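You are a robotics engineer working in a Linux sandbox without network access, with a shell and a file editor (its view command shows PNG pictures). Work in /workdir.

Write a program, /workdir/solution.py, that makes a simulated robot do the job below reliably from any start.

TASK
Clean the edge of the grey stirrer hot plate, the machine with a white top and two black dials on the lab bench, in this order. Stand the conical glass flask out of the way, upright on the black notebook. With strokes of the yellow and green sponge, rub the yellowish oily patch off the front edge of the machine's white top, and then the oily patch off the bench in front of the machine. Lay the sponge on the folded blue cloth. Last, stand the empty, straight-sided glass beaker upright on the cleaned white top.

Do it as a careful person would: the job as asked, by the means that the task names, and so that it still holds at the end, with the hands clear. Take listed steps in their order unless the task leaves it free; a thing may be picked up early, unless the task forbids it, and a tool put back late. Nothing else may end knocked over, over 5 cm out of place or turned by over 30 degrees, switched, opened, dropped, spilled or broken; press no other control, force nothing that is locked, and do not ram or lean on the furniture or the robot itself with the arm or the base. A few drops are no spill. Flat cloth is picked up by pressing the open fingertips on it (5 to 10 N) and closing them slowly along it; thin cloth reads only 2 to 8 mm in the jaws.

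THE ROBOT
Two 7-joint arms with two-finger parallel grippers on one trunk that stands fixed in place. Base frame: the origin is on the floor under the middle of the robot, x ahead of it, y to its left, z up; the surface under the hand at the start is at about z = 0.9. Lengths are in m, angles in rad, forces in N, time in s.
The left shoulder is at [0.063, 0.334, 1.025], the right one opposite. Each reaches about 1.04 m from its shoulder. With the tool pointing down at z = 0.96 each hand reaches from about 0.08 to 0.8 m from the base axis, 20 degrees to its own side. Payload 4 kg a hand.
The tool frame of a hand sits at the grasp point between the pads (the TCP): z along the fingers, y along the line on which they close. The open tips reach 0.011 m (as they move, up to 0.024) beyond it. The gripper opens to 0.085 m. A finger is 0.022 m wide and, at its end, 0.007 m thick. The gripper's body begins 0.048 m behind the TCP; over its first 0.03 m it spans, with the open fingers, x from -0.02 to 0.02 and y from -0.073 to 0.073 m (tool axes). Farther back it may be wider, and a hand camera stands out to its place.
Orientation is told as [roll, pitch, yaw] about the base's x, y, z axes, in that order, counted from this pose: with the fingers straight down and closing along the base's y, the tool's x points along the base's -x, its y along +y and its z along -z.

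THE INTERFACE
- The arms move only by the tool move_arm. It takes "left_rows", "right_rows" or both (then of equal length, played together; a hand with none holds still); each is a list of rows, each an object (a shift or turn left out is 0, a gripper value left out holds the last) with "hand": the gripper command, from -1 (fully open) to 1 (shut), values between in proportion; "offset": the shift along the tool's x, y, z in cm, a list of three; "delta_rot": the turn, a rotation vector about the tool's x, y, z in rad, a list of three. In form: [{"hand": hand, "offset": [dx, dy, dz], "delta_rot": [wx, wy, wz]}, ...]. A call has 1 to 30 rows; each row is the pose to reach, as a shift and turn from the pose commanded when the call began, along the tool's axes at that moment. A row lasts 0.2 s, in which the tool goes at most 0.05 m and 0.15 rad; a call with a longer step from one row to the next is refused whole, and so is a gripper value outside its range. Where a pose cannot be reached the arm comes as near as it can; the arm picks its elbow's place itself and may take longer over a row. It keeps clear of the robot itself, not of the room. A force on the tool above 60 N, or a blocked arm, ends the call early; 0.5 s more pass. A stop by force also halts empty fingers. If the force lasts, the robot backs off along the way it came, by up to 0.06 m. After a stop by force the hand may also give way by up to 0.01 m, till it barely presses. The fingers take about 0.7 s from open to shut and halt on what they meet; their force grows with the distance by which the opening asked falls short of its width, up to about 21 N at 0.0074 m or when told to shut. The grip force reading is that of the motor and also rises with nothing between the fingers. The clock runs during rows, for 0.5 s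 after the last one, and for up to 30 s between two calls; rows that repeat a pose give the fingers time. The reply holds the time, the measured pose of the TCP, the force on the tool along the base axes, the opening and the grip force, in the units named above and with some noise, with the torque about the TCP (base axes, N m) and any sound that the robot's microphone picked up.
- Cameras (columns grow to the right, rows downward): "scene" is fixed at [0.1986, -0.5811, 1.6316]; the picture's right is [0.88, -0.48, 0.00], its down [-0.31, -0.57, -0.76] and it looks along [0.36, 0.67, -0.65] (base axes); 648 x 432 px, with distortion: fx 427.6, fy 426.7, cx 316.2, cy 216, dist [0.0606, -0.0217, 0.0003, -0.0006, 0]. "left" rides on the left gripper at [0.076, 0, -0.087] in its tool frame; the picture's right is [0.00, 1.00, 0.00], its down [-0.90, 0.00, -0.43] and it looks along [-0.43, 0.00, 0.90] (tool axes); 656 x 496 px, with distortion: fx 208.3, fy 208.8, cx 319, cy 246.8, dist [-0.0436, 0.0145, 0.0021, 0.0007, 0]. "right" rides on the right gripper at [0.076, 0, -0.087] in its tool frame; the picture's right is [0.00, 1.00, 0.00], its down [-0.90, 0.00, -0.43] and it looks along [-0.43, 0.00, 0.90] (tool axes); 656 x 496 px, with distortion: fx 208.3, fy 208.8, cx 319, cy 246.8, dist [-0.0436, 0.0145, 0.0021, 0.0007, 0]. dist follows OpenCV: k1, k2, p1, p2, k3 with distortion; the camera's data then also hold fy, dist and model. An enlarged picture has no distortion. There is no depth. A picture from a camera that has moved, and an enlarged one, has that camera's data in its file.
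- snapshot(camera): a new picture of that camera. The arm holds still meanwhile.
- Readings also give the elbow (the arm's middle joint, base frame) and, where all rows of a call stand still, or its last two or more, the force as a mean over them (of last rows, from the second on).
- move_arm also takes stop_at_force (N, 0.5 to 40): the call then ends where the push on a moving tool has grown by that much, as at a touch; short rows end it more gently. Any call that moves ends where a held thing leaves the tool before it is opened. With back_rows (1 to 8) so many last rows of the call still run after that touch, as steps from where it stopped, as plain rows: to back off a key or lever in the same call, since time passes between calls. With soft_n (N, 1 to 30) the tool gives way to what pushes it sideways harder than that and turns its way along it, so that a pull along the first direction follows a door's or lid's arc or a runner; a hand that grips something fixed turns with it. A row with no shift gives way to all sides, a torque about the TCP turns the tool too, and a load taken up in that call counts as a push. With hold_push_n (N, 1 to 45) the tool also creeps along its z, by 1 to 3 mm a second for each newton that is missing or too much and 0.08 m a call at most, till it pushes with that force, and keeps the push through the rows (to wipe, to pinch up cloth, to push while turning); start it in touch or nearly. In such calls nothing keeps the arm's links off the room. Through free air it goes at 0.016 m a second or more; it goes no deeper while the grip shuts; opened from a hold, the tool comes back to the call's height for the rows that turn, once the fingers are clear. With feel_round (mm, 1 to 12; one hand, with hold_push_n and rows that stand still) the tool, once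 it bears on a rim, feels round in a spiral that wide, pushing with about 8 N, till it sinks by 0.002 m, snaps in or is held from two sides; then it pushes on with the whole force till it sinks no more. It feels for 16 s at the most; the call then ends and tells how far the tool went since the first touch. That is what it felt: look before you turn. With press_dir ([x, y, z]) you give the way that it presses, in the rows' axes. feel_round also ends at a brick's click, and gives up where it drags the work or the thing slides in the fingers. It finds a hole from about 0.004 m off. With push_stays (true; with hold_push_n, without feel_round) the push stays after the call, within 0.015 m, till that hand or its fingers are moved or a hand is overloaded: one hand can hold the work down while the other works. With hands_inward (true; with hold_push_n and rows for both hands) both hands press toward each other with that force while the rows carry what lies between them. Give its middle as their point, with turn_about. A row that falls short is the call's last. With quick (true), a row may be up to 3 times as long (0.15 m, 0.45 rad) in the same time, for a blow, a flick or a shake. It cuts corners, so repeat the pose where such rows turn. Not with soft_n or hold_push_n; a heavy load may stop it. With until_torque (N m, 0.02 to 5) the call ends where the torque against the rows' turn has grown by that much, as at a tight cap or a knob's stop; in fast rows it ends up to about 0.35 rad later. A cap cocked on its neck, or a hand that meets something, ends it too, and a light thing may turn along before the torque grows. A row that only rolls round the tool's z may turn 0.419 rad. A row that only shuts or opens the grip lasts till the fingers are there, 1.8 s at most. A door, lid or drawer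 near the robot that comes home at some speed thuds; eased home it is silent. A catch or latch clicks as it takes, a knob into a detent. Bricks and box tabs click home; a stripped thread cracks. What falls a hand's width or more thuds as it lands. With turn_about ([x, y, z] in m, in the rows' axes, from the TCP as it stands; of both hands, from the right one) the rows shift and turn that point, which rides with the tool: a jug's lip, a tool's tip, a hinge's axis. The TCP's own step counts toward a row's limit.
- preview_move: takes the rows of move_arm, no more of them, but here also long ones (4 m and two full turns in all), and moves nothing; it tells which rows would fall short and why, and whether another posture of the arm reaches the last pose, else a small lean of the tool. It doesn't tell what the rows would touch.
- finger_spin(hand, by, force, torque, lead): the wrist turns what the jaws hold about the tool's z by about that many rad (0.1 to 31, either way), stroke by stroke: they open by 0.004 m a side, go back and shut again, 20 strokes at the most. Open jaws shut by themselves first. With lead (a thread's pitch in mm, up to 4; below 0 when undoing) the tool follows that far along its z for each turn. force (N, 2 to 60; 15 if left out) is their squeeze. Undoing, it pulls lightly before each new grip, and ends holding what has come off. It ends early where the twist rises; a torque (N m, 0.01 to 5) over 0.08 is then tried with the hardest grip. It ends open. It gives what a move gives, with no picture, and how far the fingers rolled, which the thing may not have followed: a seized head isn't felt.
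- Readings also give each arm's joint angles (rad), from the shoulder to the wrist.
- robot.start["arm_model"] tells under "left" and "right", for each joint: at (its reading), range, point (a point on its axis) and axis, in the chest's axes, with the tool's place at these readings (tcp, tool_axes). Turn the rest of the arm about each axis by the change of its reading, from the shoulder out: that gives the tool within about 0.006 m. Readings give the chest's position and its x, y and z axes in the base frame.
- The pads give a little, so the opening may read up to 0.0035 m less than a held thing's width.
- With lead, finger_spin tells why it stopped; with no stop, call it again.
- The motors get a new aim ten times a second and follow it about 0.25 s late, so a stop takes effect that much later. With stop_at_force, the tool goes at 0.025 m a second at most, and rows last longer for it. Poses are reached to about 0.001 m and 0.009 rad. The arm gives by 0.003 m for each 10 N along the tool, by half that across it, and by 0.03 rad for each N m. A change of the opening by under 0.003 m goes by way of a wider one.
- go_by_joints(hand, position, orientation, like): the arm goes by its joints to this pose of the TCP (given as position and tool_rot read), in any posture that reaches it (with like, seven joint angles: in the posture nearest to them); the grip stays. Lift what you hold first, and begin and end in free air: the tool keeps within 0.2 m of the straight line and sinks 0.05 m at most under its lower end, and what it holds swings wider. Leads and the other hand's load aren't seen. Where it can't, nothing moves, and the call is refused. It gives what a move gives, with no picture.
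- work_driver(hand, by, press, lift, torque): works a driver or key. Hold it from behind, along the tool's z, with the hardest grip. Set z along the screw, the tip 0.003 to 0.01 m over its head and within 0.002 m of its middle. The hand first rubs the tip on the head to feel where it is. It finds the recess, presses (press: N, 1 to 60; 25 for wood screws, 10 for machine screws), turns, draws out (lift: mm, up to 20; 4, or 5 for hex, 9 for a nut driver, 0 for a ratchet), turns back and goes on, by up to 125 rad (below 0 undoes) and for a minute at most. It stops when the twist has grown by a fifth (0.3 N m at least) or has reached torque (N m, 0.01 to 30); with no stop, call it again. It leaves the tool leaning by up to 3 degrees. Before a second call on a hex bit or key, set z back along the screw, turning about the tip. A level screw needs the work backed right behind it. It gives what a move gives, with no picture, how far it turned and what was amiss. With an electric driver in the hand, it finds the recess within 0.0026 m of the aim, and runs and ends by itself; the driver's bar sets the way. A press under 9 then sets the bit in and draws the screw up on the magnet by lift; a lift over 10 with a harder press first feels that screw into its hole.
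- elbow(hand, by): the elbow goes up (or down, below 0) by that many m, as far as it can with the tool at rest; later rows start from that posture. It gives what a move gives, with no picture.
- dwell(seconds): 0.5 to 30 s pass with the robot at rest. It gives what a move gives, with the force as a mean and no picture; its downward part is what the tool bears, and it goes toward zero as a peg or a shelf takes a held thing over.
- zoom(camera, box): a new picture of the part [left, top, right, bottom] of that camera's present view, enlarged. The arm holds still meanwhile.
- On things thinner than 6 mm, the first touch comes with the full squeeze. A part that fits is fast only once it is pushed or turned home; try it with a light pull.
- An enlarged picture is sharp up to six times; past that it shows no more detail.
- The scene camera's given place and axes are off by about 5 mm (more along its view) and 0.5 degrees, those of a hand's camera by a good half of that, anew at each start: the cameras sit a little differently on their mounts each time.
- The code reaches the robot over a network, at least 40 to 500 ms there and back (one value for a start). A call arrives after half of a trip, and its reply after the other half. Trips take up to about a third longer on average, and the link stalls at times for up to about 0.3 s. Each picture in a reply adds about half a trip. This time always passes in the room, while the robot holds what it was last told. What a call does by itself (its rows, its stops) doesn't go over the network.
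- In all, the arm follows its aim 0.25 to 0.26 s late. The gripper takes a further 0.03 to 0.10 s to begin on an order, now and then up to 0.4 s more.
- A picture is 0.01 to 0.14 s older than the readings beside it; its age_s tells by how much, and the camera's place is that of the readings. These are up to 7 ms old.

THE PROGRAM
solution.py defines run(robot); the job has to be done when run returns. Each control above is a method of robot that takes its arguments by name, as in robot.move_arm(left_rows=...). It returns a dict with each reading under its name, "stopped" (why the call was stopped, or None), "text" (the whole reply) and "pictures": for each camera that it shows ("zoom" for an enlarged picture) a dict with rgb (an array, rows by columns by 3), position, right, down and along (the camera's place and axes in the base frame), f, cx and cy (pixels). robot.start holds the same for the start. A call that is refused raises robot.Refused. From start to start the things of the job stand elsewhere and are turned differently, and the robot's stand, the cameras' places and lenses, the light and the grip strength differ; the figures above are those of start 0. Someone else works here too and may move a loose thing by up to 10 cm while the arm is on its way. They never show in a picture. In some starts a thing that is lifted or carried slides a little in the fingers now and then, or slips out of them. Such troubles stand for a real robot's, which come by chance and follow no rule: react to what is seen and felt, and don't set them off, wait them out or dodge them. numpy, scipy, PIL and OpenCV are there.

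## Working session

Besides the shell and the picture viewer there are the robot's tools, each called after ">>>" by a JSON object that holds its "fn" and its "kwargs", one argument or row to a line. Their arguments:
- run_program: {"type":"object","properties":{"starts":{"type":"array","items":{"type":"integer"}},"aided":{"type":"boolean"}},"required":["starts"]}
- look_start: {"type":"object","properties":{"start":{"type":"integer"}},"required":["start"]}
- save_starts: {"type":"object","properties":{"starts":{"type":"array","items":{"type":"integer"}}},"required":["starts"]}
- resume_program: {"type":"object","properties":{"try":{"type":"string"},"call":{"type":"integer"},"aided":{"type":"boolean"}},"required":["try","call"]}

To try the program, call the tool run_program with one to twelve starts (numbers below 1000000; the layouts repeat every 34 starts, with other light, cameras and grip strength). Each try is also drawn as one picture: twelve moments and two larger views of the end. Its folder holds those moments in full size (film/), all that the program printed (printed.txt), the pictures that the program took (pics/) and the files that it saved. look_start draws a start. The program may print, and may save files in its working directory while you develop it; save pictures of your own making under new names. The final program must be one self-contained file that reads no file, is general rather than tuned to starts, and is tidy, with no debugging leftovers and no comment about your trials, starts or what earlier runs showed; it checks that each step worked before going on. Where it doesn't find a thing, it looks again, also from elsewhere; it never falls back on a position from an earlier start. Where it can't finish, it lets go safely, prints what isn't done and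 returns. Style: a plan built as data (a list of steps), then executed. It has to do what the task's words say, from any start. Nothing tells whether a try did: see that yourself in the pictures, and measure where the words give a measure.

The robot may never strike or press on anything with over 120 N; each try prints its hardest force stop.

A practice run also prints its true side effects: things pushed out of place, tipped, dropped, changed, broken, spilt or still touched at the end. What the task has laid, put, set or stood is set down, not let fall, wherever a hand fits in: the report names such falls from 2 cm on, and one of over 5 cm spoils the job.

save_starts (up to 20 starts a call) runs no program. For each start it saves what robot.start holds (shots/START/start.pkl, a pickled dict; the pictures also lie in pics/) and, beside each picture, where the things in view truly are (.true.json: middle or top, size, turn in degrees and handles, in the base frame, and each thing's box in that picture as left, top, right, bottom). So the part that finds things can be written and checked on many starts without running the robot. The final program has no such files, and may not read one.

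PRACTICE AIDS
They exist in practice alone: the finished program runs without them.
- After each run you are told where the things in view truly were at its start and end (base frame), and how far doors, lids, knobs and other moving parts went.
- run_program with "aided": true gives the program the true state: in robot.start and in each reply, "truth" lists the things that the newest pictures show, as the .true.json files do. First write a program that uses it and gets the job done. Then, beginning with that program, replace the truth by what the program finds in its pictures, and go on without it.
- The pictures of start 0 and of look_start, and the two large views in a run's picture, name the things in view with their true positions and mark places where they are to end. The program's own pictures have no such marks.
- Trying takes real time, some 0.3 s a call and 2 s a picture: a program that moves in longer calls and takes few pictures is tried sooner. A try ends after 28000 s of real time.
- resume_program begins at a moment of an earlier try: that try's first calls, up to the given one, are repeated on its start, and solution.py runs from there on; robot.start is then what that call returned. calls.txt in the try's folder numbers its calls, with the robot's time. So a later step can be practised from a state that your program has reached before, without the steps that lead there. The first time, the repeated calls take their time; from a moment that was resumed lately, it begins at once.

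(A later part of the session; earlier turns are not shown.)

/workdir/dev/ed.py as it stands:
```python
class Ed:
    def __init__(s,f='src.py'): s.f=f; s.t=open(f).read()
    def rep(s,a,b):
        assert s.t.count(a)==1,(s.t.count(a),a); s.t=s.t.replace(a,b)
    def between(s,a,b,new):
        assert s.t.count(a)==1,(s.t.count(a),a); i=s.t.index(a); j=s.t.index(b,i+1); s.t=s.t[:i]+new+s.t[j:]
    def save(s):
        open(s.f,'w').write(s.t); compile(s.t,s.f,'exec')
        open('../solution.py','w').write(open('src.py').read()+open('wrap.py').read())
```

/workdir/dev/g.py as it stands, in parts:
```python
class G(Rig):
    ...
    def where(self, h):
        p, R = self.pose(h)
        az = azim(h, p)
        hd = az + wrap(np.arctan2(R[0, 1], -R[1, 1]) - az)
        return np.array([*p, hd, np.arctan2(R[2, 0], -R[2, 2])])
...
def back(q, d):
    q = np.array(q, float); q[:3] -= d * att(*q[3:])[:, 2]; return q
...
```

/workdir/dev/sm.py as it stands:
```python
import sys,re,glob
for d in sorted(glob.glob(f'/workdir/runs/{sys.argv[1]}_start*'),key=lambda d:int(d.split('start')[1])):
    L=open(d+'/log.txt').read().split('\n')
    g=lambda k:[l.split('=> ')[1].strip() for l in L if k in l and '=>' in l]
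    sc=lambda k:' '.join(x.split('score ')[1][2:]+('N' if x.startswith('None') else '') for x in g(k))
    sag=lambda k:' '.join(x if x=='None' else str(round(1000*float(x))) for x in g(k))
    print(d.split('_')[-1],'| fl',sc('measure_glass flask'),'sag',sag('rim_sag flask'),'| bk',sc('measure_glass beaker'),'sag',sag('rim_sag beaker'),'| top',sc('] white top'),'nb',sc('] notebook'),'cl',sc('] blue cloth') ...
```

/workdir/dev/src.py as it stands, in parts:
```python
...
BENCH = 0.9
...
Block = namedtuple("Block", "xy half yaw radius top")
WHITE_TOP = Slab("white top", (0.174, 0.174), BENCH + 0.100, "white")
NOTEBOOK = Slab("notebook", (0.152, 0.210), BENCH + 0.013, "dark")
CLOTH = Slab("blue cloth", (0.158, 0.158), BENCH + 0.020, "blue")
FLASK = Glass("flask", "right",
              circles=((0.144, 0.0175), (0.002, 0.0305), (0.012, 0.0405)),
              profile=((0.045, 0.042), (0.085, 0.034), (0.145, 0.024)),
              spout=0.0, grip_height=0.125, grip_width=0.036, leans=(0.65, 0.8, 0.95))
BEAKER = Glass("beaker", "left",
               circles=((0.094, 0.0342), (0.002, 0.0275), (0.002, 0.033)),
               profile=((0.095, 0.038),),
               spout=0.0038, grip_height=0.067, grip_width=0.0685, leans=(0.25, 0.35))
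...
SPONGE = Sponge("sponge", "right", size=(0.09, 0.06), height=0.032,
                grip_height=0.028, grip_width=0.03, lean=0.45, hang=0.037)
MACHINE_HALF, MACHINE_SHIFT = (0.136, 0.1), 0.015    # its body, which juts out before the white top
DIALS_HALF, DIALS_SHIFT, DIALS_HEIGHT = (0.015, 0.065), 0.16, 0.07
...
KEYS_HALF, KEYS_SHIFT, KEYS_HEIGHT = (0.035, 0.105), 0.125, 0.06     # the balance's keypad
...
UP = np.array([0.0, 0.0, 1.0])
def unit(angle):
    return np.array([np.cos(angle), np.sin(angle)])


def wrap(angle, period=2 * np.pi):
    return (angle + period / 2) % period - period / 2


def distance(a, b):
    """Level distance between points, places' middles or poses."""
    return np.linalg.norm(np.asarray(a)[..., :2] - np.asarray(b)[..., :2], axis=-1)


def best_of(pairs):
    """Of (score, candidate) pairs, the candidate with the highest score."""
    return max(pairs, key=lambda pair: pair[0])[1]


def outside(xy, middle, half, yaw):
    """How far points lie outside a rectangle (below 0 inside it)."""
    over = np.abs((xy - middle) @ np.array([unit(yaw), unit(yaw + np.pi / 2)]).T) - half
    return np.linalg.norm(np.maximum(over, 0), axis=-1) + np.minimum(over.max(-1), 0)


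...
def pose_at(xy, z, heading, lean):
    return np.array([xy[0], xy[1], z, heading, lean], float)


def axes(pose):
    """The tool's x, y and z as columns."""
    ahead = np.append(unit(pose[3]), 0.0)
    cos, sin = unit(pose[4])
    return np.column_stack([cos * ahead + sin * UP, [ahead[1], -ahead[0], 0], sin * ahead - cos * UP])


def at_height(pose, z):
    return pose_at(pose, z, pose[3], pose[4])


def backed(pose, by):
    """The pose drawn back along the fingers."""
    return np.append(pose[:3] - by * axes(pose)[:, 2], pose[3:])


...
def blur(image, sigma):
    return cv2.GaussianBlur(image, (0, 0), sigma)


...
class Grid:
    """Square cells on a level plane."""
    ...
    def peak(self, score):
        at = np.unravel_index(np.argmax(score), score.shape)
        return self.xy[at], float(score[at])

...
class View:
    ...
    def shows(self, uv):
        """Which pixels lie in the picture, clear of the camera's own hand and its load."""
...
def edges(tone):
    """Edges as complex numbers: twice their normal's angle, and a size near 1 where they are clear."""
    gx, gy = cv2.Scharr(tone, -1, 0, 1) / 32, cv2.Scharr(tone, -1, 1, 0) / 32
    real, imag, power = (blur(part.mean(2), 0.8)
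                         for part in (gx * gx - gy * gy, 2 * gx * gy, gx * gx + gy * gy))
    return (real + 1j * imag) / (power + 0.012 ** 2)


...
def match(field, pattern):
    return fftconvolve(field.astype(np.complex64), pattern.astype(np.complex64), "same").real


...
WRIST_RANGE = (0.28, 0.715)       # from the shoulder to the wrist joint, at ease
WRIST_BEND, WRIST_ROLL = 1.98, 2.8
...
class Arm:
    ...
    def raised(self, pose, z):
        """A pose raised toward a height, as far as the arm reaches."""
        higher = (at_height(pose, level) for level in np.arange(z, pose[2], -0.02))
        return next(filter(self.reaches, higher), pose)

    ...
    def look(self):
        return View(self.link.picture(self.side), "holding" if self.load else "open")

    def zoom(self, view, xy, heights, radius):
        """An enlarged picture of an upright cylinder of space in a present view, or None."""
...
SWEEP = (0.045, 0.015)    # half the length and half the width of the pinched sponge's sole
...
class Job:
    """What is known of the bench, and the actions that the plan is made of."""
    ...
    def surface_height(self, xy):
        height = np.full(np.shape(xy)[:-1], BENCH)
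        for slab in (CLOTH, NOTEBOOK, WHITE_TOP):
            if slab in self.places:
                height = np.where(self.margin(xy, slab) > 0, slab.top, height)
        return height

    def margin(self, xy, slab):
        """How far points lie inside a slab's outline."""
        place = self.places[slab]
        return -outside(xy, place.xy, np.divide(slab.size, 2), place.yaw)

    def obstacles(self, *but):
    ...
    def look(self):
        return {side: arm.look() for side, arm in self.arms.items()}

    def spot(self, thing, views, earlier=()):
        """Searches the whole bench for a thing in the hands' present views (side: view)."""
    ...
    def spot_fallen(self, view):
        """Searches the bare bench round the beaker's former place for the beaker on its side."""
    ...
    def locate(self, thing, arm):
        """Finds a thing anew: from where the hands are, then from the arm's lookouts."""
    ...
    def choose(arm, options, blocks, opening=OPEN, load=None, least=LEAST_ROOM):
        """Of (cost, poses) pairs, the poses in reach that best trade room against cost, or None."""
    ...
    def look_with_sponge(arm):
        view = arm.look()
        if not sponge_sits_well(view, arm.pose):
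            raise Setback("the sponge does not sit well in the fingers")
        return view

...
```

```bash
cd /workdir/dev; awk 'length>100 && length<=105{print FNR": "$0}' src.py; grep -n "0\.11\b" src.py
```

```text
108:     return np.column_stack([cos * ahead + sin * UP, [ahead[1], -ahead[0], 0], sin * ahead - cos * UP])
223:     """Edges as complex numbers: twice their normal's angle, and a size near 1 where they are clear."""
327:         i, j = (np.clip(np.rint(k).astype(int), 0, len(field) - 1) for k in (cells.real, cells.imag))
333:     """Yields the curves along which a straight glass on its side shows edges: circles, then flanks."""
340:     flanks = [(length * run, radius * np.exp(1j * (np.angle(sight) + k * grazing))) for k in (1, -1)]
347:     """The score and place of the best fit of a straight glass on its side, of some cells and turns."""
381:     """How far under its proper height the rim of a glass between the fingers seems to be, or None."""
418:             if 0.85 < ratios.min() and ratios.max() < 1.3 and filled > 0.8 and green[blob].mean() > 0.02:
485: # High poses from which a hand overlooks the bench, and the ones in which it is out of the other's way.
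496:     """Balls (x, y, z, radius in the tool frame) that enclose the hand, its cameras and the wrist."""
526:         gap = np.where((beside > 0) & (above > 0), np.hypot(beside, above), np.maximum(beside, above))
578:         if not WRIST_RANGE[0] < span < WRIST_RANGE[1] or abs(pose[3] - self.bearing(pose)) > WRIST_ROLL:
697:                        Block(xy - DIALS_SHIFT * unit(yaw), DIALS_HALF, yaw, 0, BENCH + DIALS_HEIGHT)]
701:                 blocks += [Block(xy, (0, 0), 0, radius, z + height) for height, radius in glass.profile]
729:         return self.spot_fallen(views[thing.hand]) if thing is BEAKER and thing in self.places else None
773:         measure, radius = (measure_lying, 0.07) if isinstance(near, Lying) else (measure_glass, 0.055)
824:             yield Block(pan - KEYS_SHIFT * unit(top.yaw), KEYS_HALF, top.yaw, 0, BENCH + KEYS_HEIGHT)
852:             way = [arm.raised(pose, z) for pose in (start, pose_at(corner, *halfway[2:]), goal)] + [goal]
924:         """Yields (cost, grasp) pairs from which a quarter turn more of lean sets the glass upright."""
943:         """Brings the open hand over a glass till a close look confirms its place; gives the grasp."""
1061:             covered = np.mean(self.surface_height(Grid(end.xy, SPONGE.size[1], 0.005).xy) != place.z)
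1144:         """Poses in front of the cloth and just over it: coming in low keeps the wrist off the shelf."""
1215:         pose, shifts = pose_at(middle, z + SPONGE.grip_height, heading, SPONGE.lean), lattice @ frame
1226:                 swept = np.minimum(across + SWEEP[1], last[1]) - np.maximum(across - SWEEP[1], first[1])
1232:         """A few lanes in which the sponge passes over all the spots, as roomy as can be, or None."""
1275:         """Rubs till no oil shows, then over the whole patch again for the film that hardly shows."""
1302:         """With the hands clear, looks again at (thing, slab) pairs; what has left its slab goes back."""
1327:     Step("see that the flask and the sponge stay put", Job.review, ((FLASK, NOTEBOOK), (SPONGE, CLOTH))),
60:PAN_RADIUS, PAN_HEIGHT, BALANCE_HALF, BALANCE_HEIGHT = 0.045, 0.1, (0.09, 0.11), 0.31
501:    middle = [(0, 0, -0.075, 0.03), (0, 0, -0.11, 0.042), (0.078, 0, -0.099, 0.024),
1048:                options.append((0.002 * abs(turn + 0.3) + 0.07 * skew ** 2, [backed(grasp, 0.11), grasp]))
1076:        arm.go(backed(drawn, 0.11), pace=0.02)
1091:                self.travel(arm, backed(grasp, 0.11))
1106:            arm.go(backed(grasp, 0.11), pace=0.02)
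1183:            viewpoint = pose_at(middle - 0.18 * unit(heading), z + 0.11, heading, SPONGE.lean)
1189:            view = arm.zoom(self.look_with_sponge(arm), middle, (z,), 0.11)
```

```bash
cd /workdir/dev; cat > e17.py <<'E'
from ed import *
e=Ed(); R=e.rep
R('''    return np.column_stack([cos * ahead + sin * UP, [ahead[1], -ahead[0], 0], sin * ahead - cos * UP])''',
  '''    return np.column_stack([cos * ahead + sin * UP, np.cross(ahead, UP), sin * ahead - cos * UP])''')
R('''UP = np.array([0.0, 0.0, 1.0])
''','''UP = np.array([0.0, 0.0, 1.0])
TOOL_FLIP = (-1, 1, -1)           # the tool's axes against the base's at zero roll, pitch and yaw
''')
R('''twice their normal's angle, and a size near 1 where they are clear."""''','''twice their normal's angle, and a size near 1 where clear."""''')
R('''        xy, score = grid.peak(favour * blur(fit / (cover + 0.5) * match(alike, face) / (cover + 0.01), 0.8))''',
  '''        colour_share = match(alike, face) / (cover + 0.01)
        xy, score = grid.peak(favour * blur(fit / (cover + 0.5) * colour_share, 0.8))''')
R('''        i, j = (np.clip(np.rint(k).astype(int), 0, len(field) - 1) for k in (cells.real, cells.imag))''',
  '''        i, j = np.clip(np.rint([cells.real, cells.imag]).astype(int), 0, len(field) - 1)''')
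R('''Yields the curves along which a straight glass on its side shows edges: circles, then flanks.''','''Yields the circles and flanks along which a straight glass on its side shows edges.''')
R('''    flanks = [(length * run, radius * np.exp(1j * (np.angle(sight) + k * grazing))) for k in (1, -1)]''',
  '''    flanks = [(length * run, radius * np.exp(1j * (np.angle(sight) + side * grazing)))
              for side in (1, -1)]''')
R('''The score and place of the best fit of a straight glass on its side, of some cells and turns.''','''The score and place of a lying straight glass's best fit, over some cells and turns.''')
R('''How far under its proper height the rim of a glass between the fingers seems to be, or None.''','''How far under its proper height the rim of a glass between the fingers shows, or None.''')
R('''            if 0.85 < ratios.min() and ratios.max() < 1.3 and filled > 0.8 and green[blob].mean() > 0.02:''',
  '''            right_size = 0.85 < ratios.min() and ratios.max() < 1.3
            if right_size and filled > 0.8 and green[blob].mean() > 0.02:''')
R('''    xy, score = grid.peak(fit * (outside(grid.xy, cloth.xy, np.divide(CLOTH.size, 2), cloth.yaw) > 0.015))''',
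  '''    off_cloth = outside(grid.xy, cloth.xy, np.divide(CLOTH.size, 2), cloth.yaw) > 0.015
    xy, score = grid.peak(fit * off_cloth)''')
R('''# High poses from which a hand overlooks the bench, and the ones in which it is out of the other's way.''','''# High poses from which a hand overlooks the bench, and those in which it is out of the other's way.''')
R('''Balls (x, y, z, radius in the tool frame) that enclose the hand, its cameras and the wrist.''','''Balls (x, y, z, radius in the tool frame) that enclose hand, camera and wrist.''')
R('''        gap = np.where((beside > 0) & (above > 0), np.hypot(beside, above), np.maximum(beside, above))''',
  '''        off_corner = (beside > 0) & (above > 0)
        gap = np.where(off_corner, np.hypot(beside, above), np.maximum(beside, above))''')
R('''        span = np.linalg.norm(wrist - self.shoulder)
        if not WRIST_RANGE[0] < span < WRIST_RANGE[1] or abs(pose[3] - self.bearing(pose)) > WRIST_ROLL:''',
  '''        span, roll = np.linalg.norm(wrist - self.shoulder), pose[3] - self.bearing(pose)
        if not WRIST_RANGE[0] < span < WRIST_RANGE[1] or abs(roll) > WRIST_ROLL:''')
R('''    @property
    def pose(self):
        position = self.link.readings[self.side + "_position"]
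        turn = Rotation.from_euler("xyz", self.link.readings[self.side + "_tool_rot"]).as_matrix()
        bearing = self.bearing(position)
        heading = bearing + wrap(np.arctan2(turn[0, 1], -turn[1, 1]) - bearing)
        return np.array([*position, heading, np.arctan2(-turn[2, 0], turn[2, 2])])

    @property
    def opening(self):
        return self.link.readings[self.side + "_grip_width"]
''','''    def reading(self, name):
        return self.link.readings[f"{self.side}_{name}"]

    @property
    def tool_axes(self):
        return Rotation.from_euler("xyz", self.reading("tool_rot")).as_matrix() * TOOL_FLIP

    @property
    def pose(self):
        position, tool = self.reading("position"), self.tool_axes
        heading = self.unwound(np.arctan2(tool[0, 1], -tool[1, 1]), position)
        return np.array([*position, heading, np.arctan2(tool[2, 0], -tool[2, 2])])

    @property
    def opening(self):
        return self.reading("grip_width")
''')
R('''    def reaches(self, pose):''','''    def unwound(self, heading, xy):
        """The same heading, within half a turn of the bearing."""
        return self.bearing(xy) + wrap(heading - self.bearing(xy))

    def reaches(self, pose):''')
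R('''            readings = self.link.readings
            origin = np.array(readings[self.side + "_position"])
            tool = Rotation.from_euler("xyz", readings[self.side + "_tool_rot"]).as_matrix() * [-1, 1, -1]
''','''            origin, tool = self.pose[:3], self.tool_axes
''')
R('''np.array(self.link.readings[self.side + "_joint angles"])''','''np.array(self.reading("joint angles"))''')
R('''axes(pose) * [-1, 1, -1]''','''axes(pose) * TOOL_FLIP''')
R('''self.link.readings[arm.side + "_grasp_force"]''','''arm.reading("grasp_force")''')
R('''            blocks += [Block(xy - MACHINE_SHIFT * unit(yaw), MACHINE_HALF, yaw, 0, z - 0.008),
                       Block(xy, np.divide(WHITE_TOP.size, 2), yaw, 0, z),
                       Block(xy - DIALS_SHIFT * unit(yaw), DIALS_HALF, yaw, 0, BENCH + DIALS_HEIGHT)]''',
  '''            body, dials = xy - np.outer((MACHINE_SHIFT, DIALS_SHIFT), unit(yaw))
            blocks += [Block(body, MACHINE_HALF, yaw, 0, z - 0.008),
                       Block(xy, np.divide(WHITE_TOP.size, 2), yaw, 0, z),
                       Block(dials, DIALS_HALF, yaw, 0, BENCH + DIALS_HEIGHT)]''')
R('''[Block(xy, (0, 0), 0, radius, z + height) for height, radius in glass.profile]''','''[Block(xy, (0, 0), 0, radius, z + top) for top, radius in glass.profile]''')
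R('''        return z == slab.top and self.margin(xy, slab) > (0.035 if thing is SPONGE else thing.profile[0][1])''',
  '''        needed = 0.035 if thing is SPONGE else thing.profile[0][1]
        return z == slab.top and self.margin(xy, slab) > needed''')
R('''        return self.spot_fallen(views[thing.hand]) if thing is BEAKER and thing in self.places else None''',
  '''        if thing is BEAKER and thing in self.places:
            return self.spot_fallen(views[thing.hand])
        return None''')
R('''        measure, radius = (measure_lying, 0.07) if isinstance(near, Lying) else (measure_glass, 0.055)
''','''        lying = isinstance(near, Lying)
        measure, radius = (measure_lying, 0.07) if lying else (measure_glass, 0.055)
''')
R('''            yield Block(pan - KEYS_SHIFT * unit(top.yaw), KEYS_HALF, top.yaw, 0, BENCH + KEYS_HEIGHT)''',
  '''            keys = pan - KEYS_SHIFT * unit(top.yaw)
            yield Block(keys, KEYS_HALF, top.yaw, 0, BENCH + KEYS_HEIGHT)''')
R('''            way = [arm.raised(pose, z) for pose in (start, pose_at(corner, *halfway[2:]), goal)] + [goal]''',
  '''            via = pose_at(corner, *halfway[2:])
            way = [arm.raised(pose, z) for pose in (start, via, goal)] + [goal]''')
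R('''Yields (cost, grasp) pairs from which a quarter turn more of lean sets the glass upright.''','''Yields (cost, grasp) pairs from which a quarter turn of lean sets the glass upright.''')
R('''arm.bearing(xy) + wrap(mouth - arm.bearing(xy)), lean)''','''arm.unwound(mouth, xy), lean)''')
R('''Brings the open hand over a glass till a close look confirms its place; gives the grasp.''','''Brings the hand over a glass till a close look confirms its place; gives the grasp.''')
R('''                options.append((0.002 * abs(turn + 0.3) + 0.07 * skew ** 2, [backed(grasp, 0.11), grasp]))
        choice = self.choose(arm, options, self.obstacles(*([WHITE_TOP] if place.z == WHITE_TOP.top else [])))
''','''                cost = 0.002 * abs(turn + 0.3) + 0.07 * skew ** 2
                options.append((cost, [backed(grasp, SPONGE_HOVER), grasp]))
        blocks = self.obstacles(WHITE_TOP) if place.z == WHITE_TOP.top else self.obstacles()
        choice = self.choose(arm, options, blocks)
''')
R('backed(drawn, 0.11)','backed(drawn, SPONGE_HOVER)'); R('arm, backed(grasp, 0.11)','arm, backed(grasp, SPONGE_HOVER)'); R('backed(grasp, 0.11)','backed(grasp, SPONGE_HOVER)')
R('''RUB_FORCE = 6.0''','''SPONGE_HOVER = 0.11
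RUB_FORCE = 6.0''')
R('''            covered = np.mean(self.surface_height(Grid(end.xy, SPONGE.size[1], 0.005).xy) != place.z)
            cost = 0.1 * (length + covered) + max(''','''            around = Grid(end.xy, SPONGE.size[1], 0.005).xy
            crowding = np.mean(self.surface_height(around) != place.z)
            cost = 0.1 * (length + crowding) + max(''')
R('''            same = distance(place.xy, before.xy) < 0.006 and abs(wrap(place.yaw - before.yaw, np.pi)) < 0.1
            if same and grasp is not None:''','''            shift, turn = distance(place.xy, before.xy), wrap(place.yaw - before.yaw, np.pi)
            if grasp is not None and shift < 0.006 and abs(turn) < 0.1:''')
R('''Poses in front of the cloth and just over it: coming in low keeps the wrist off the shelf.''','''Poses before the cloth and just over it: coming in low keeps the wrist off the shelf.''')
R('''        xy, options = self.places[CLOTH].xy, []''','''        xy, z, options = self.places[CLOTH].xy, CLOTH.top + SPONGE.hang + 0.02, []''')
R('''CLOTH.top + SPONGE.hang + 0.02, heading, SPONGE.lean)''','''z, heading, SPONGE.lean)''')
R('''over[2] + 0.14''','''z + 0.14''')
R('''            viewpoint = pose_at(middle - 0.18 * unit(heading), z + 0.11, heading, SPONGE.lean)
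            options = [(0.05 * rise, [at_height(viewpoint, viewpoint[2] + rise)]) for rise in (0, 0.05, 0.1, 0.15)]
''','''            xy = middle - 0.18 * unit(heading)
            options = [(0.05 * rise, [pose_at(xy, z + 0.11 + rise, heading, SPONGE.lean)])
                       for rise in (0, 0.05, 0.1, 0.15)]
''')
R('''            view = arm.zoom(self.look_with_sponge(arm), middle, (z,), 0.11)
''','''            view = self.look_with_sponge(arm)
            view = arm.zoom(view, middle, (z,), 0.11) or view
''')
R('''        pose, shifts = pose_at(middle, z + SPONGE.grip_height, heading, SPONGE.lean), lattice @ frame''',
  '''        pose = pose_at(middle, z + SPONGE.grip_height, heading, SPONGE.lean)
        shifts = lattice @ frame''')
R('''                swept = np.minimum(across + SWEEP[1], last[1]) - np.maximum(across - SWEEP[1], first[1])''',
  '''                swept = (np.minimum(across + SWEEP[1], last[1])
                         - np.maximum(across - SWEEP[1], first[1]))''')
R('''A few lanes in which the sponge passes over all the spots, as roomy as can be, or None.''','''A few lanes, as roomy as can be, that take the sponge over all the spots, or None.''')
R('''                _, ends, share = max(options, key=lambda lane: lane[0] * lacking @ np.minimum(lane[2], lacking))''',
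  '''                ends, share = best_of((ease * lacking @ np.minimum(share, lacking), (ends, share))
                                      for ease, ends, share in options)''')
R('''Rubs till no oil shows, then over the whole patch again for the film that hardly shows.''','''Rubs till no oil shows, then over the whole patch again for a film that hardly shows.''')
R('''        """With the hands clear, looks again at (thing, slab) pairs; what has left its slab goes back."""''','''        """With the hands clear, looks at (thing, slab) pairs; what has left its slab goes back."""''')
R('''        views = self.look()
        for thing, slab in pairs:
            for each in (slab, thing):
                self.places[each] = self.spot(each, views) or self.places[each]
''','''        for thing, slab in pairs:
            for each in (slab, thing):
                self.locate(each, self.arms[thing.hand])
''')
R('''stay put", Job.review, ((FLASK, NOTEBOOK), (SPONGE, CLOTH))),''','''stay put", Job.review,
         ((FLASK, NOTEBOOK), (SPONGE, CLOTH))),''')
e.save()
E
python3 e17.py; awk 'length>100{print FNR": "$0}' src.py; wc -l src.py; grep -n DEBUG src.py
```

```text
755:         vote = sum(circles_vote(views, grid, glass.circles, z) * (heights == z) for z in np.unique(heights))
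1391 src.py
```

>>> {"fn": "run_program", "kwargs": {
  "starts": [73,74,75,76,77,78],
  "aided": true
}}

```text
start 73: the program ran to its end; ended at 397 s after 228 calls; force stops 0; side effects: none; picture: runs/030_start73/film.png
truly, at the start (base frame, m): conical flask middle [0.572, 0.177, 1.072], turned -5.0 degrees; notebook middle [0.408, -0.238, 0.906], turned -98.0 degrees; sponge middle [0.314, -0.02, 0.916]; folded cleaning cloth middle [0.64, -0.06, 0.91], turned 90.0 degrees; lab beaker middle [0.356, 0.262, 0.947], turned -49.0 degrees; plate top [0.578, 0.17, 1.0], turned -90.0 degrees; lab balance side door middle [0.518, 0.339, 1.091], slid to 0.0 (shut 0.0, open 0.108); stirrer plate heat dial middle [0.421, 0.215, 0.95], turned to 270.0 degrees (shut 270.0, open 0.0); lab balance tare button middle [0.373, 0.378, 0.951], slid to -0.0 (shut 0.0, open 0.002); stirrer plate stir dial middle [0.421, 0.125, 0.95], turned to 0.0 degrees (shut 0.0, open 180.0); balance pan middle [0.518, 0.44, 0.993], turned 90.0 degrees; lab balance middle [0.493, 0.44, 1.055], turned -90.0 degrees; stirrer plate middle [0.562, 0.17, 0.95], turned -90.0 degrees; measuring cylinder middle [0.618, -0.22, 1.025], turned -90.0 degrees; stirring rod middle [0.268, -0.25, 0.903], turned -87.0 degrees
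truly, at the end (base frame, m): conical flask middle [0.411, -0.234, 0.985], turned -34.0 degrees; notebook middle [0.408, -0.238, 0.906], turned -98.0 degrees; sponge middle [0.63, -0.055, 0.936]; folded cleaning cloth middle [0.64, -0.06, 0.91], turned 90.0 degrees; lab beaker middle [0.575, 0.17, 1.047], turned -25.0 degrees; plate top [0.578, 0.17, 1.0], turned -90.0 degrees; lab balance side door middle [0.518, 0.339, 1.091], slid to 0.0 (shut 0.0, open 0.108); lab balance tare button middle [0.373, 0.378, 0.951], slid to -0.0 (shut 0.0, open 0.002); balance pan middle [0.518, 0.44, 0.993], turned 90.0 degrees; stirrer plate heat dial middle [0.421, 0.215, 0.95], turned to 270.0 degrees (shut 270.0, open 0.0); lab balance middle [0.493, 0.44, 1.055], turned -90.0 degrees; measuring cylinder middle [0.618, -0.22, 1.025], turned -90.0 degrees; stirring rod middle [0.268, -0.25, 0.903], turned -87.0 degrees; stirrer plate stir dial middle [0.421, 0.125, 0.95], turned to 0.0 degrees (shut 0.0, open 180.0); test tube rack middle [0.428, -0.44, 0.937], turned -90.0 degrees; test tube middle [0.817, -0.201, 1.299], turned 158.0 degrees
truly, parts that move: lab balance side door slides from 0 (shut) to 108 (open) mm: 0 at the start, 0 to 0 on the way, 0 at the end; stirrer plate heat dial turns from 270 (shut) to 0 (open) degrees: 270 at the start, 270 to 270 on the way, 270 at the end; lab balance tare button slides from 0 (shut) to 2 (open) mm: -0 at the start, -0 to -0 on the way, -0 at the end; stirrer plate stir dial turns from 0 (shut) to 180 (open) degrees: 0 at the start, 0 to 0 on the way, 0 at the end; right lab bench gas tap turns from 0 (shut) to 88 (open) degrees: 0 at the start, 0 to 0 on the way, 0 at the end; top lab bench drawer slides from 0 (shut) to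 525 (open) mm: 0 at the start, 0 to 0 on the way, 0 at the end; socket switch turns from -7 (shut) to 7 (open) degrees: -7 at the start, -7 to -7 on the way, -7 at the end; second socket switch turns from -7 (shut) to 7 (open) degrees: 7 at the start, 7 to 7 on the way, 7 at the end
All steps are done.

start 74: the program ran to its end; ended at 319 s after 201 calls; force stops 0; side effects: none; picture: runs/030_start74/film.png
truly, at the start (base frame, m): conical flask middle [0.553, 0.138, 1.072], turned 130.0 degrees; notebook middle [0.403, -0.28, 0.906], turned -94.0 degrees; sponge middle [0.344, -0.022, 0.916]; folded cleaning cloth middle [0.697, -0.121, 0.91], turned -79.0 degrees; lab beaker middle [0.29, 0.296, 0.947], turned 90.0 degrees; plate top [0.578, 0.12, 1.0], turned -90.0 degrees; lab balance side door middle [0.518, 0.289, 1.091], slid to 0.0 (shut 0.0, open 0.108); stirrer plate stir dial middle [0.421, 0.075, 0.95], turned to 0.0 degrees (shut 0.0, open 180.0); stirrer plate heat dial middle [0.421, 0.165, 0.95], turned to 270.0 degrees (shut 270.0, open 0.0); lab balance tare button middle [0.373, 0.328, 0.951], slid to -0.0 (shut 0.0, open 0.002); balance pan middle [0.518, 0.39, 0.993], turned 90.0 degrees; measuring cylinder middle [0.618, -0.27, 1.025], turned -90.0 degrees; stirring rod middle [0.268, -0.3, 0.903], turned -87.0 degrees; lab balance middle [0.493, 0.39, 1.055], turned -90.0 degrees; stirrer plate middle [0.562, 0.12, 0.95], turned -90.0 degrees
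truly, at the end (base frame, m): conical flask middle [0.4, -0.279, 0.985], turned 92.0 degrees; notebook middle [0.403, -0.28, 0.906], turned -94.0 degrees; sponge middle [0.685, -0.118, 0.936]; folded cleaning cloth middle [0.696, -0.121, 0.91], turned -79.0 degrees; lab beaker middle [0.572, 0.118, 1.047], turned 30.0 degrees; plate top [0.578, 0.12, 1.0], turned -90.0 degrees; lab balance side door middle [0.518, 0.289, 1.091], slid to 0.0 (shut 0.0, open 0.108); lab balance tare button middle [0.373, 0.328, 0.951], slid to -0.0 (shut 0.0, open 0.002); balance pan middle [0.518, 0.39, 0.993], turned 90.0 degrees; lab balance middle [0.493, 0.39, 1.055], turned -90.0 degrees; measuring cylinder middle [0.618, -0.27, 1.025], turned -90.0 degrees; stirrer plate heat dial middle [0.421, 0.165, 0.95], turned to 270.0 degrees (shut 270.0, open 0.0); stirring rod middle [0.268, -0.3, 0.903], turned -87.0 degrees; stirrer plate stir dial middle [0.421, 0.075, 0.95], turned to 0.0 degrees (shut 0.0, open 180.0); test tube middle [0.817, -0.221, 1.299], turned 158.0 degrees; test tube middle [0.817, -0.251, 1.299], turned 158.0 degrees
truly, parts that move: lab balance side door slides from 0 (shut) to 108 (open) mm: 0 at the start, 0 to 0 on the way, 0 at the end; stirrer plate stir dial turns from 0 (shut) to 180 (open) degrees: 0 at the start, 0 to 0 on the way, 0 at the end; stirrer plate heat dial turns from 270 (shut) to 0 (open) degrees: 270 at the start, 270 to 270 on the way, 270 at the end; lab balance tare button slides from 0 (shut) to 2 (open) mm: -0 at the start, -0 to -0 on the way, -0 at the end; right lab bench gas tap turns from 0 (shut) to 88 (open) degrees: 0 at the start, 0 to 0 on the way, 0 at the end; top lab bench drawer slides from 0 (shut) to 525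 (open) mm: 0 at the start, 0 to 0 on the way, 0 at the end; second lab bench drawer slides from 0 (shut) to 525 (open) mm: 0 at the start, 0 to 0 on the way, 0 at the end; socket switch turns from -7 (shut) to 7 (open) degrees: -7 at the start, -7 to -7 on the way, -7 at the end
All steps are done.

start 75: the program ran to its end; ended at 317 s after 202 calls; force stops 0; side effects: none; picture: runs/030_start75/film.png
truly, at the start (base frame, m): conical flask middle [0.558, 0.12, 1.072], turned 90.0 degrees; notebook middle [0.42, -0.26, 0.906], turned 90.0 degrees; sponge middle [0.325, -0.076, 0.916]; folded cleaning cloth middle [0.64, -0.11, 0.91], turned 90.0 degrees; lab beaker middle [0.29, 0.296, 0.947], turned 90.0 degrees; plate top [0.578, 0.12, 1.0], turned -90.0 degrees; lab balance side door middle [0.518, 0.289, 1.091], slid to 0.0 (shut 0.0, open 0.108); stirrer plate heat dial middle [0.421, 0.165, 0.95], turned to 270.0 degrees (shut 270.0, open 0.0); stirrer plate stir dial middle [0.421, 0.075, 0.95], turned to 0.0 degrees (shut 0.0, open 180.0); lab balance tare button middle [0.373, 0.328, 0.951], slid to -0.0 (shut 0.0, open 0.002); stirrer plate middle [0.563, 0.12, 0.95], turned -90.0 degrees; balance pan middle [0.518, 0.39, 0.993], turned 90.0 degrees; measuring cylinder middle [0.618, -0.27, 1.025], turned -90.0 degrees; lab balance middle [0.493, 0.39, 1.055], turned -90.0 degrees; stirring rod middle [0.268, -0.3, 0.903], turned -87.0 degrees
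truly, at the end (base frame, m): conical flask middle [0.416, -0.25, 0.985], turned 60.0 degrees; notebook middle [0.42, -0.26, 0.906], turned 90.0 degrees; sponge middle [0.621, -0.105, 0.936]; folded cleaning cloth middle [0.64, -0.11, 0.91], turned 90.0 degrees; lab beaker middle [0.572, 0.121, 1.047], turned 31.0 degrees; plate top [0.578, 0.12, 1.0], turned -90.0 degrees; lab balance side door middle [0.518, 0.289, 1.091], slid to 0.0 (shut 0.0, open 0.108); lab balance tare button middle [0.373, 0.328, 0.951], slid to -0.0 (shut 0.0, open 0.002); balance pan middle [0.518, 0.39, 0.993], turned 90.0 degrees; lab balance middle [0.493, 0.39, 1.055], turned -90.0 degrees; measuring cylinder middle [0.618, -0.27, 1.025], turned -90.0 degrees; stirrer plate heat dial middle [0.421, 0.165, 0.95], turned to 270.0 degrees (shut 270.0, open 0.0); stirring rod middle [0.268, -0.3, 0.903], turned -87.0 degrees; stirrer plate stir dial middle [0.421, 0.075, 0.95], turned to 0.0 degrees (shut 0.0, open 180.0); test tube middle [0.817, -0.221, 1.299], turned 158.0 degrees; test tube middle [0.817, -0.251, 1.299], turned 158.0 degrees
truly, parts that move: lab balance side door slides from 0 (shut) to 108 (open) mm: 0 at the start, 0 to 0 on the way, 0 at the end; stirrer plate heat dial turns from 270 (shut) to 0 (open) degrees: 270 at the start, 270 to 270 on the way, 270 at the end; stirrer plate stir dial turns from 0 (shut) to 180 (open) degrees: 0 at the start, 0 to 0 on the way, 0 at the end; lab balance tare button slides from 0 (shut) to 2 (open) mm: -0 at the start, -0 to -0 on the way, -0 at the end; right lab bench gas tap turns from 0 (shut) to 88 (open) degrees: 0 at the start, 0 to 0 on the way, 0 at the end; top lab bench drawer slides from 0 (shut) to 525 (open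) mm: 0 at the start, 0 to 0 on the way, 0 at the end; second lab bench drawer slides from 0 (shut) to 525 (open) mm: 0 at the start, 0 to 0 on the way, 0 at the end; socket switch turns from -7 (shut) to 7 (open) degrees: -7 at the start, -7 to -7 on the way, -7 at the end
All steps are done.

start 76: the program ran to its end; ended at 599 s after 294 calls; force stops 0; side effects: none; picture: runs/030_start76/film.png
truly, at the start (base frame, m): conical flask middle [0.658, 0.17, 1.072], turned 90.0 degrees; notebook middle [0.52, -0.21, 0.906], turned 90.0 degrees; sponge middle [0.55, -0.032, 0.916]; folded cleaning cloth middle [0.803, -0.054, 0.91], turned -82.0 degrees; lab beaker middle [0.38, 0.253, 0.947], turned -100.0 degrees; plate top [0.678, 0.17, 1.0], turned -90.0 degrees; lab balance side door middle [0.618, 0.339, 1.091], slid to 0.0 (shut 0.0, open 0.108); lab balance tare button middle [0.473, 0.378, 0.951], slid to -0.0 (shut 0.0, open 0.002); stirrer plate heat dial middle [0.521, 0.215, 0.95], turned to 270.0 degrees (shut 270.0, open 0.0); stirrer plate stir dial middle [0.521, 0.125, 0.95], turned to 0.0 degrees (shut 0.0, open 180.0); stirring rod middle [0.368, -0.25, 0.903], turned -87.0 degrees; balance pan middle [0.618, 0.44, 0.993], turned 90.0 degrees; lab balance middle [0.593, 0.44, 1.055], turned -90.0 degrees; stirrer plate middle [0.662, 0.17, 0.95], turned -90.0 degrees; measuring cylinder middle [0.718, -0.22, 1.025], turned -90.0 degrees
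truly, at the end (base frame, m): conical flask middle [0.518, -0.206, 0.985], turned 65.0 degrees; notebook middle [0.52, -0.21, 0.906], turned 90.0 degrees; sponge middle [0.796, -0.05, 0.936]; folded cleaning cloth middle [0.804, -0.053, 0.91], turned -82.0 degrees; lab beaker middle [0.677, 0.176, 1.047], turned -60.0 degrees; plate top [0.678, 0.17, 1.0], turned -90.0 degrees; lab balance tare button middle [0.473, 0.378, 0.951], slid to -0.0 (shut 0.0, open 0.002); lab balance side door middle [0.618, 0.339, 1.091], slid to 0.0 (shut 0.0, open 0.108); stirring rod middle [0.368, -0.25, 0.903], turned -87.0 degrees; stirrer plate heat dial middle [0.521, 0.215, 0.95], turned to 270.0 degrees (shut 270.0, open 0.0); balance pan middle [0.618, 0.44, 0.993], turned 90.0 degrees; lab balance middle [0.593, 0.44, 1.055], turned -90.0 degrees; stirrer plate stir dial middle [0.521, 0.125, 0.95], turned to 0.0 degrees (shut 0.0, open 180.0); measuring cylinder middle [0.718, -0.22, 1.025], turned -90.0 degrees; test tube rack middle [0.528, -0.44, 0.937], turned -90.0 degrees
truly, parts that move: lab balance side door slides from 0 (shut) to 108 (open) mm: 0 at the start, 0 to 0 on the way, 0 at the end; lab balance tare button slides from 0 (shut) to 2 (open) mm: -0 at the start, -0 to -0 on the way, -0 at the end; stirrer plate heat dial turns from 270 (shut) to 0 (open) degrees: 270 at the start, 270 to 270 on the way, 270 at the end; stirrer plate stir dial turns from 0 (shut) to 180 (open) degrees: 0 at the start, 0 to 0 on the way, 0 at the end; right lab bench gas tap turns from 0 (shut) to 88 (open) degrees: 0 at the start, 0 to 0 on the way, 0 at the end; socket switch turns from -7 (shut) to 7 (open) degrees: -7 at the start, -7 to -7 on the way, -7 at the end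; second socket switch turns from -7 (shut) to 7 (open) degrees: 7 at the start, 7 to 7 on the way, 7 at the end; top lab bench drawer slides from 0 (shut) to 525 (open) mm: 0 at the start, 0 to 0 on the way, 0 at the end
All steps are done.

start 77: the program ran to its end; ended at 349 s after 208 calls; force stops 0; side effects: none; picture: runs/030_start77/film.png
truly, at the start (base frame, m): conical flask middle [0.539, 0.172, 1.072], turned -65.0 degrees; notebook middle [0.409, -0.249, 0.906], turned -87.0 degrees; sponge middle [0.305, 0.01, 0.916]; folded cleaning cloth middle [0.64, -0.06, 0.91], turned 90.0 degrees; lab beaker middle [0.329, 0.268, 0.947], turned 64.0 degrees; plate top [0.578, 0.17, 1.0], turned -90.0 degrees; lab balance side door middle [0.518, 0.339, 1.091], slid to 0.0 (shut 0.0, open 0.108); stirrer plate heat dial middle [0.421, 0.215, 0.95], turned to 270.0 degrees (shut 270.0, open 0.0); stirrer plate stir dial middle [0.421, 0.125, 0.95], turned to 0.0 degrees (shut 0.0, open 180.0); lab balance tare button middle [0.373, 0.378, 0.951], slid to -0.0 (shut 0.0, open 0.002); stirrer plate middle [0.563, 0.17, 0.95], turned -90.0 degrees; measuring cylinder middle [0.618, -0.22, 1.025], turned -90.0 degrees; stirring rod middle [0.268, -0.25, 0.903], turned -87.0 degrees; balance pan middle [0.518, 0.44, 0.993], turned 90.0 degrees; lab balance middle [0.493, 0.44, 1.055], turned -90.0 degrees
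truly, at the end (base frame, m): conical flask middle [0.411, -0.25, 0.985], turned -97.0 degrees; notebook middle [0.409, -0.249, 0.906], turned -87.0 degrees; sponge middle [0.629, -0.06, 0.936]; folded cleaning cloth middle [0.64, -0.06, 0.91], turned 90.0 degrees; lab beaker middle [0.576, 0.166, 1.047], turned 31.0 degrees; plate top [0.578, 0.17, 1.0], turned -90.0 degrees; lab balance side door middle [0.518, 0.339, 1.091], slid to 0.0 (shut 0.0, open 0.108); lab balance tare button middle [0.373, 0.378, 0.951], slid to -0.0 (shut 0.0, open 0.002); balance pan middle [0.518, 0.44, 0.993], turned 90.0 degrees; stirrer plate heat dial middle [0.421, 0.215, 0.95], turned to 270.0 degrees (shut 270.0, open 0.0); lab balance middle [0.493, 0.44, 1.055], turned -90.0 degrees; measuring cylinder middle [0.618, -0.22, 1.025], turned -90.0 degrees; stirring rod middle [0.268, -0.25, 0.903], turned -87.0 degrees; stirrer plate stir dial middle [0.421, 0.125, 0.95], turned to 0.0 degrees (shut 0.0, open 180.0); test tube rack middle [0.428, -0.44, 0.937], turned -90.0 degrees; test tube middle [0.817, -0.201, 1.299], turned 158.0 degrees
truly, parts that move: lab balance side door slides from 0 (shut) to 108 (open) mm: 0 at the start, 0 to 0 on the way, 0 at the end; stirrer plate heat dial turns from 270 (shut) to 0 (open) degrees: 270 at the start, 270 to 270 on the way, 270 at the end; stirrer plate stir dial turns from 0 (shut) to 180 (open) degrees: 0 at the start, 0 to 0 on the way, 0 at the end; lab balance tare button slides from 0 (shut) to 2 (open) mm: -0 at the start, -0 to -0 on the way, -0 at the end; right lab bench gas tap turns from 0 (shut) to 88 (open) degrees: 0 at the start, 0 to 0 on the way, 0 at the end; top lab bench drawer slides from 0 (shut) to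 525 (open) mm: 0 at the start, 0 to 0 on the way, 0 at the end; socket switch turns from -7 (shut) to 7 (open) degrees: -7 at the start, -7 to -7 on the way, -7 at the end; second socket switch turns from -7 (shut) to 7 (open) degrees: 7 at the start, 7 to 7 on the way, 7 at the end
All steps are done.

start 78: the program ran to its end; ended at 362 s after 211 calls; force stops 0; side effects: none; picture: runs/030_start78/film.png
truly, at the start (base frame, m): conical flask middle [0.56, 0.056, 1.072], turned 123.0 degrees; notebook middle [0.428, -0.289, 0.906], turned -1.0 degrees; sponge middle [0.442, -0.117, 0.916]; folded cleaning cloth middle [0.658, -0.145, 0.91], turned 92.0 degrees; lab beaker middle [0.345, 0.165, 0.947], turned -107.0 degrees; lab balance side door middle [0.518, 0.239, 1.091], slid to 0.0 (shut 0.0, open 0.108); stirrer plate heat dial middle [0.421, 0.115, 0.95], turned to 270.0 degrees (shut 270.0, open 0.0); stirrer plate stir dial middle [0.421, 0.025, 0.95], turned to 0.0 degrees (shut 0.0, open 180.0); lab balance tare button middle [0.373, 0.278, 0.951], slid to -0.0 (shut 0.0, open 0.002); balance pan middle [0.518, 0.34, 0.993], turned 90.0 degrees; stirrer plate middle [0.563, 0.07, 0.95], turned -90.0 degrees; lab balance middle [0.493, 0.34, 1.055], turned -90.0 degrees; stirring rod middle [0.268, -0.35, 0.903], turned -87.0 degrees; measuring cylinder middle [0.618, -0.32, 1.025], turned -90.0 degrees
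truly, at the end (base frame, m): conical flask middle [0.429, -0.289, 0.985], turned 92.0 degrees; notebook middle [0.428, -0.289, 0.906], turned -1.0 degrees; sponge middle [0.644, -0.145, 0.936]; folded cleaning cloth middle [0.658, -0.145, 0.91], turned 92.0 degrees; lab beaker middle [0.579, 0.067, 1.047], turned -74.0 degrees; plate top [0.578, 0.07, 1.0], turned -90.0 degrees; lab balance side door middle [0.518, 0.239, 1.091], slid to 0.0 (shut 0.0, open 0.108); lab balance tare button middle [0.373, 0.278, 0.951], slid to -0.0 (shut 0.0, open 0.002); balance pan middle [0.518, 0.34, 0.993], turned 90.0 degrees; lab balance middle [0.493, 0.34, 1.055], turned -90.0 degrees; measuring cylinder middle [0.618, -0.32, 1.025], turned -90.0 degrees; stirrer plate stir dial middle [0.421, 0.025, 0.95], turned to 0.0 degrees (shut 0.0, open 180.0); stirrer plate heat dial middle [0.421, 0.115, 0.95], turned to 270.0 degrees (shut 270.0, open 0.0); stirring rod middle [0.268, -0.35, 0.903], turned -87.0 degrees; test tube middle [0.817, -0.271, 1.299], turned 158.0 degrees; test tube middle [0.817, -0.301, 1.299], turned 158.0 degrees
truly, parts that move: lab balance side door slides from 0 (shut) to 108 (open) mm: 0 at the start, 0 to 0 on the way, 0 at the end; stirrer plate heat dial turns from 270 (shut) to 0 (open) degrees: 270 at the start, 270 to 270 on the way, 270 at the end; stirrer plate stir dial turns from 0 (shut) to 180 (open) degrees: 0 at the start, 0 to 0 on the way, 0 at the end; lab balance tare button slides from 0 (shut) to 2 (open) mm: -0 at the start, -0 to -0 on the way, -0 at the end; right lab bench gas tap turns from 0 (shut) to 88 (open) degrees: 0 at the start, 0 to 0 on the way, 0 at the end; top lab bench drawer slides from 0 (shut) to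 525 (open) mm: 0 at the start, 0 to 0 on the way, 0 at the end; second lab bench drawer slides from 0 (shut) to 525 (open) mm: 0 at the start, 0 to 0 on the way, 0 at the end; socket switch turns from -7 (shut) to 7 (open) degrees: -7 at the start, -7 to -7 on the way, -7 at the end
All steps are done.
```

```bash
cd /workdir/dev; python3 sm.py 030; python3 chk.py 030; sed -n 745,760p src.py; wc -l src.py; ls ../runs/030
```

```text
start73 | fl 75 74 85 65 66 66 sag -6 3 3 6 | bk 76 76 77 76 81 95 91 sag 6 9 9 9 6 | top 78 74 92 nb 61 28 58 81 80 cl 69 74 47 47 45 cyl 51 bal 61 | oil 1673 0 0 2536 0 0 | room 0.0258
start74 | fl 74 74 83 85 60 63 63 sag -9 3 3 3 | bk 76 76 76 77 80 95 87 sag 3 6 6 6 3 | top 71 77 88 nb 63 42 60 70 69 cl 54 72 46 40 34 cyl 44 bal 58 | oil 806 0 0 2493 0 0 | room 0.0255
start75 | fl 77 77 82 60 62 61 sag -3 6 6 6 | bk 76 75 75 75 75 95 87 sag -6 9 9 12 9 | top 73 76 89 nb 63 40 60 77 75 cl 60 75 47 43 38 cyl 47 bal 61 | oil 789 0 0 2411 0 0 | room 0.028
start76 | fl 52 37N 37N 23N 24N 37N 37N 23N 24N 78 88 87 60 69 69 sag -9 0 0 0 | bk 73 73 73 72 86 94 74 sag 0 6 6 3 0 | top 65 78 89 nb 70 42 61 88 87 cl 54 74 46 51 51 cyl 57 bal 50 | oil 830 0 0 2768 0 0 | room 0.0123
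start77 | fl 78 78 81 62 62 61 sag 0 9 12 9 | bk 77 75 75 75 83 94 90 sag 0 3 0 0 -3 | top 79 78 92 nb 68 39 58 82 81 cl 69 73 47 51 48 cyl 55 bal 59 | oil 0 0 2526 0 0 | room 0.0255
start78 | fl 79 80 83 61 56 56 sag -3 6 6 3 | bk 80 79 79 79 89 94 83 sag 3 3 6 3 3 | top 79 80 92 nb 70 24 67 61 82 81 cl 54 75 47 32 29 cyl 54 bal 56 | oil 1021 0 0 2532 0 0 | room 0.0252
        if thing is BEAKER and thing in self.places:
            return self.spot_fallen(views[thing.hand])
        return None

    def guesses(self, glass, views):
        """Yields where a glass may stand: where it was, then where its circles show best."""
        if glass in self.places:
            yield self.places[glass]
        grid = Grid(WORK_MIDDLE, WORK_HALF, 0.0025)
        heights = self.surface_height(grid.xy)
        vote = sum(circles_vote(views, grid, glass.circles, z) * (heights == z) for z in np.unique(heights))
        for other in set(GLASSES) & set(self.places) - {glass}:
            vote[distance(grid.xy, self.places[other].xy) < 0.06] = 0
        for _ in range(3):
            xy, _ = grid.peak(vote)
            vote[distance(grid.xy, xy) < 0.03] = 0
1391 src.pyls: cannot access '../runs/030': No such file or directory
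```

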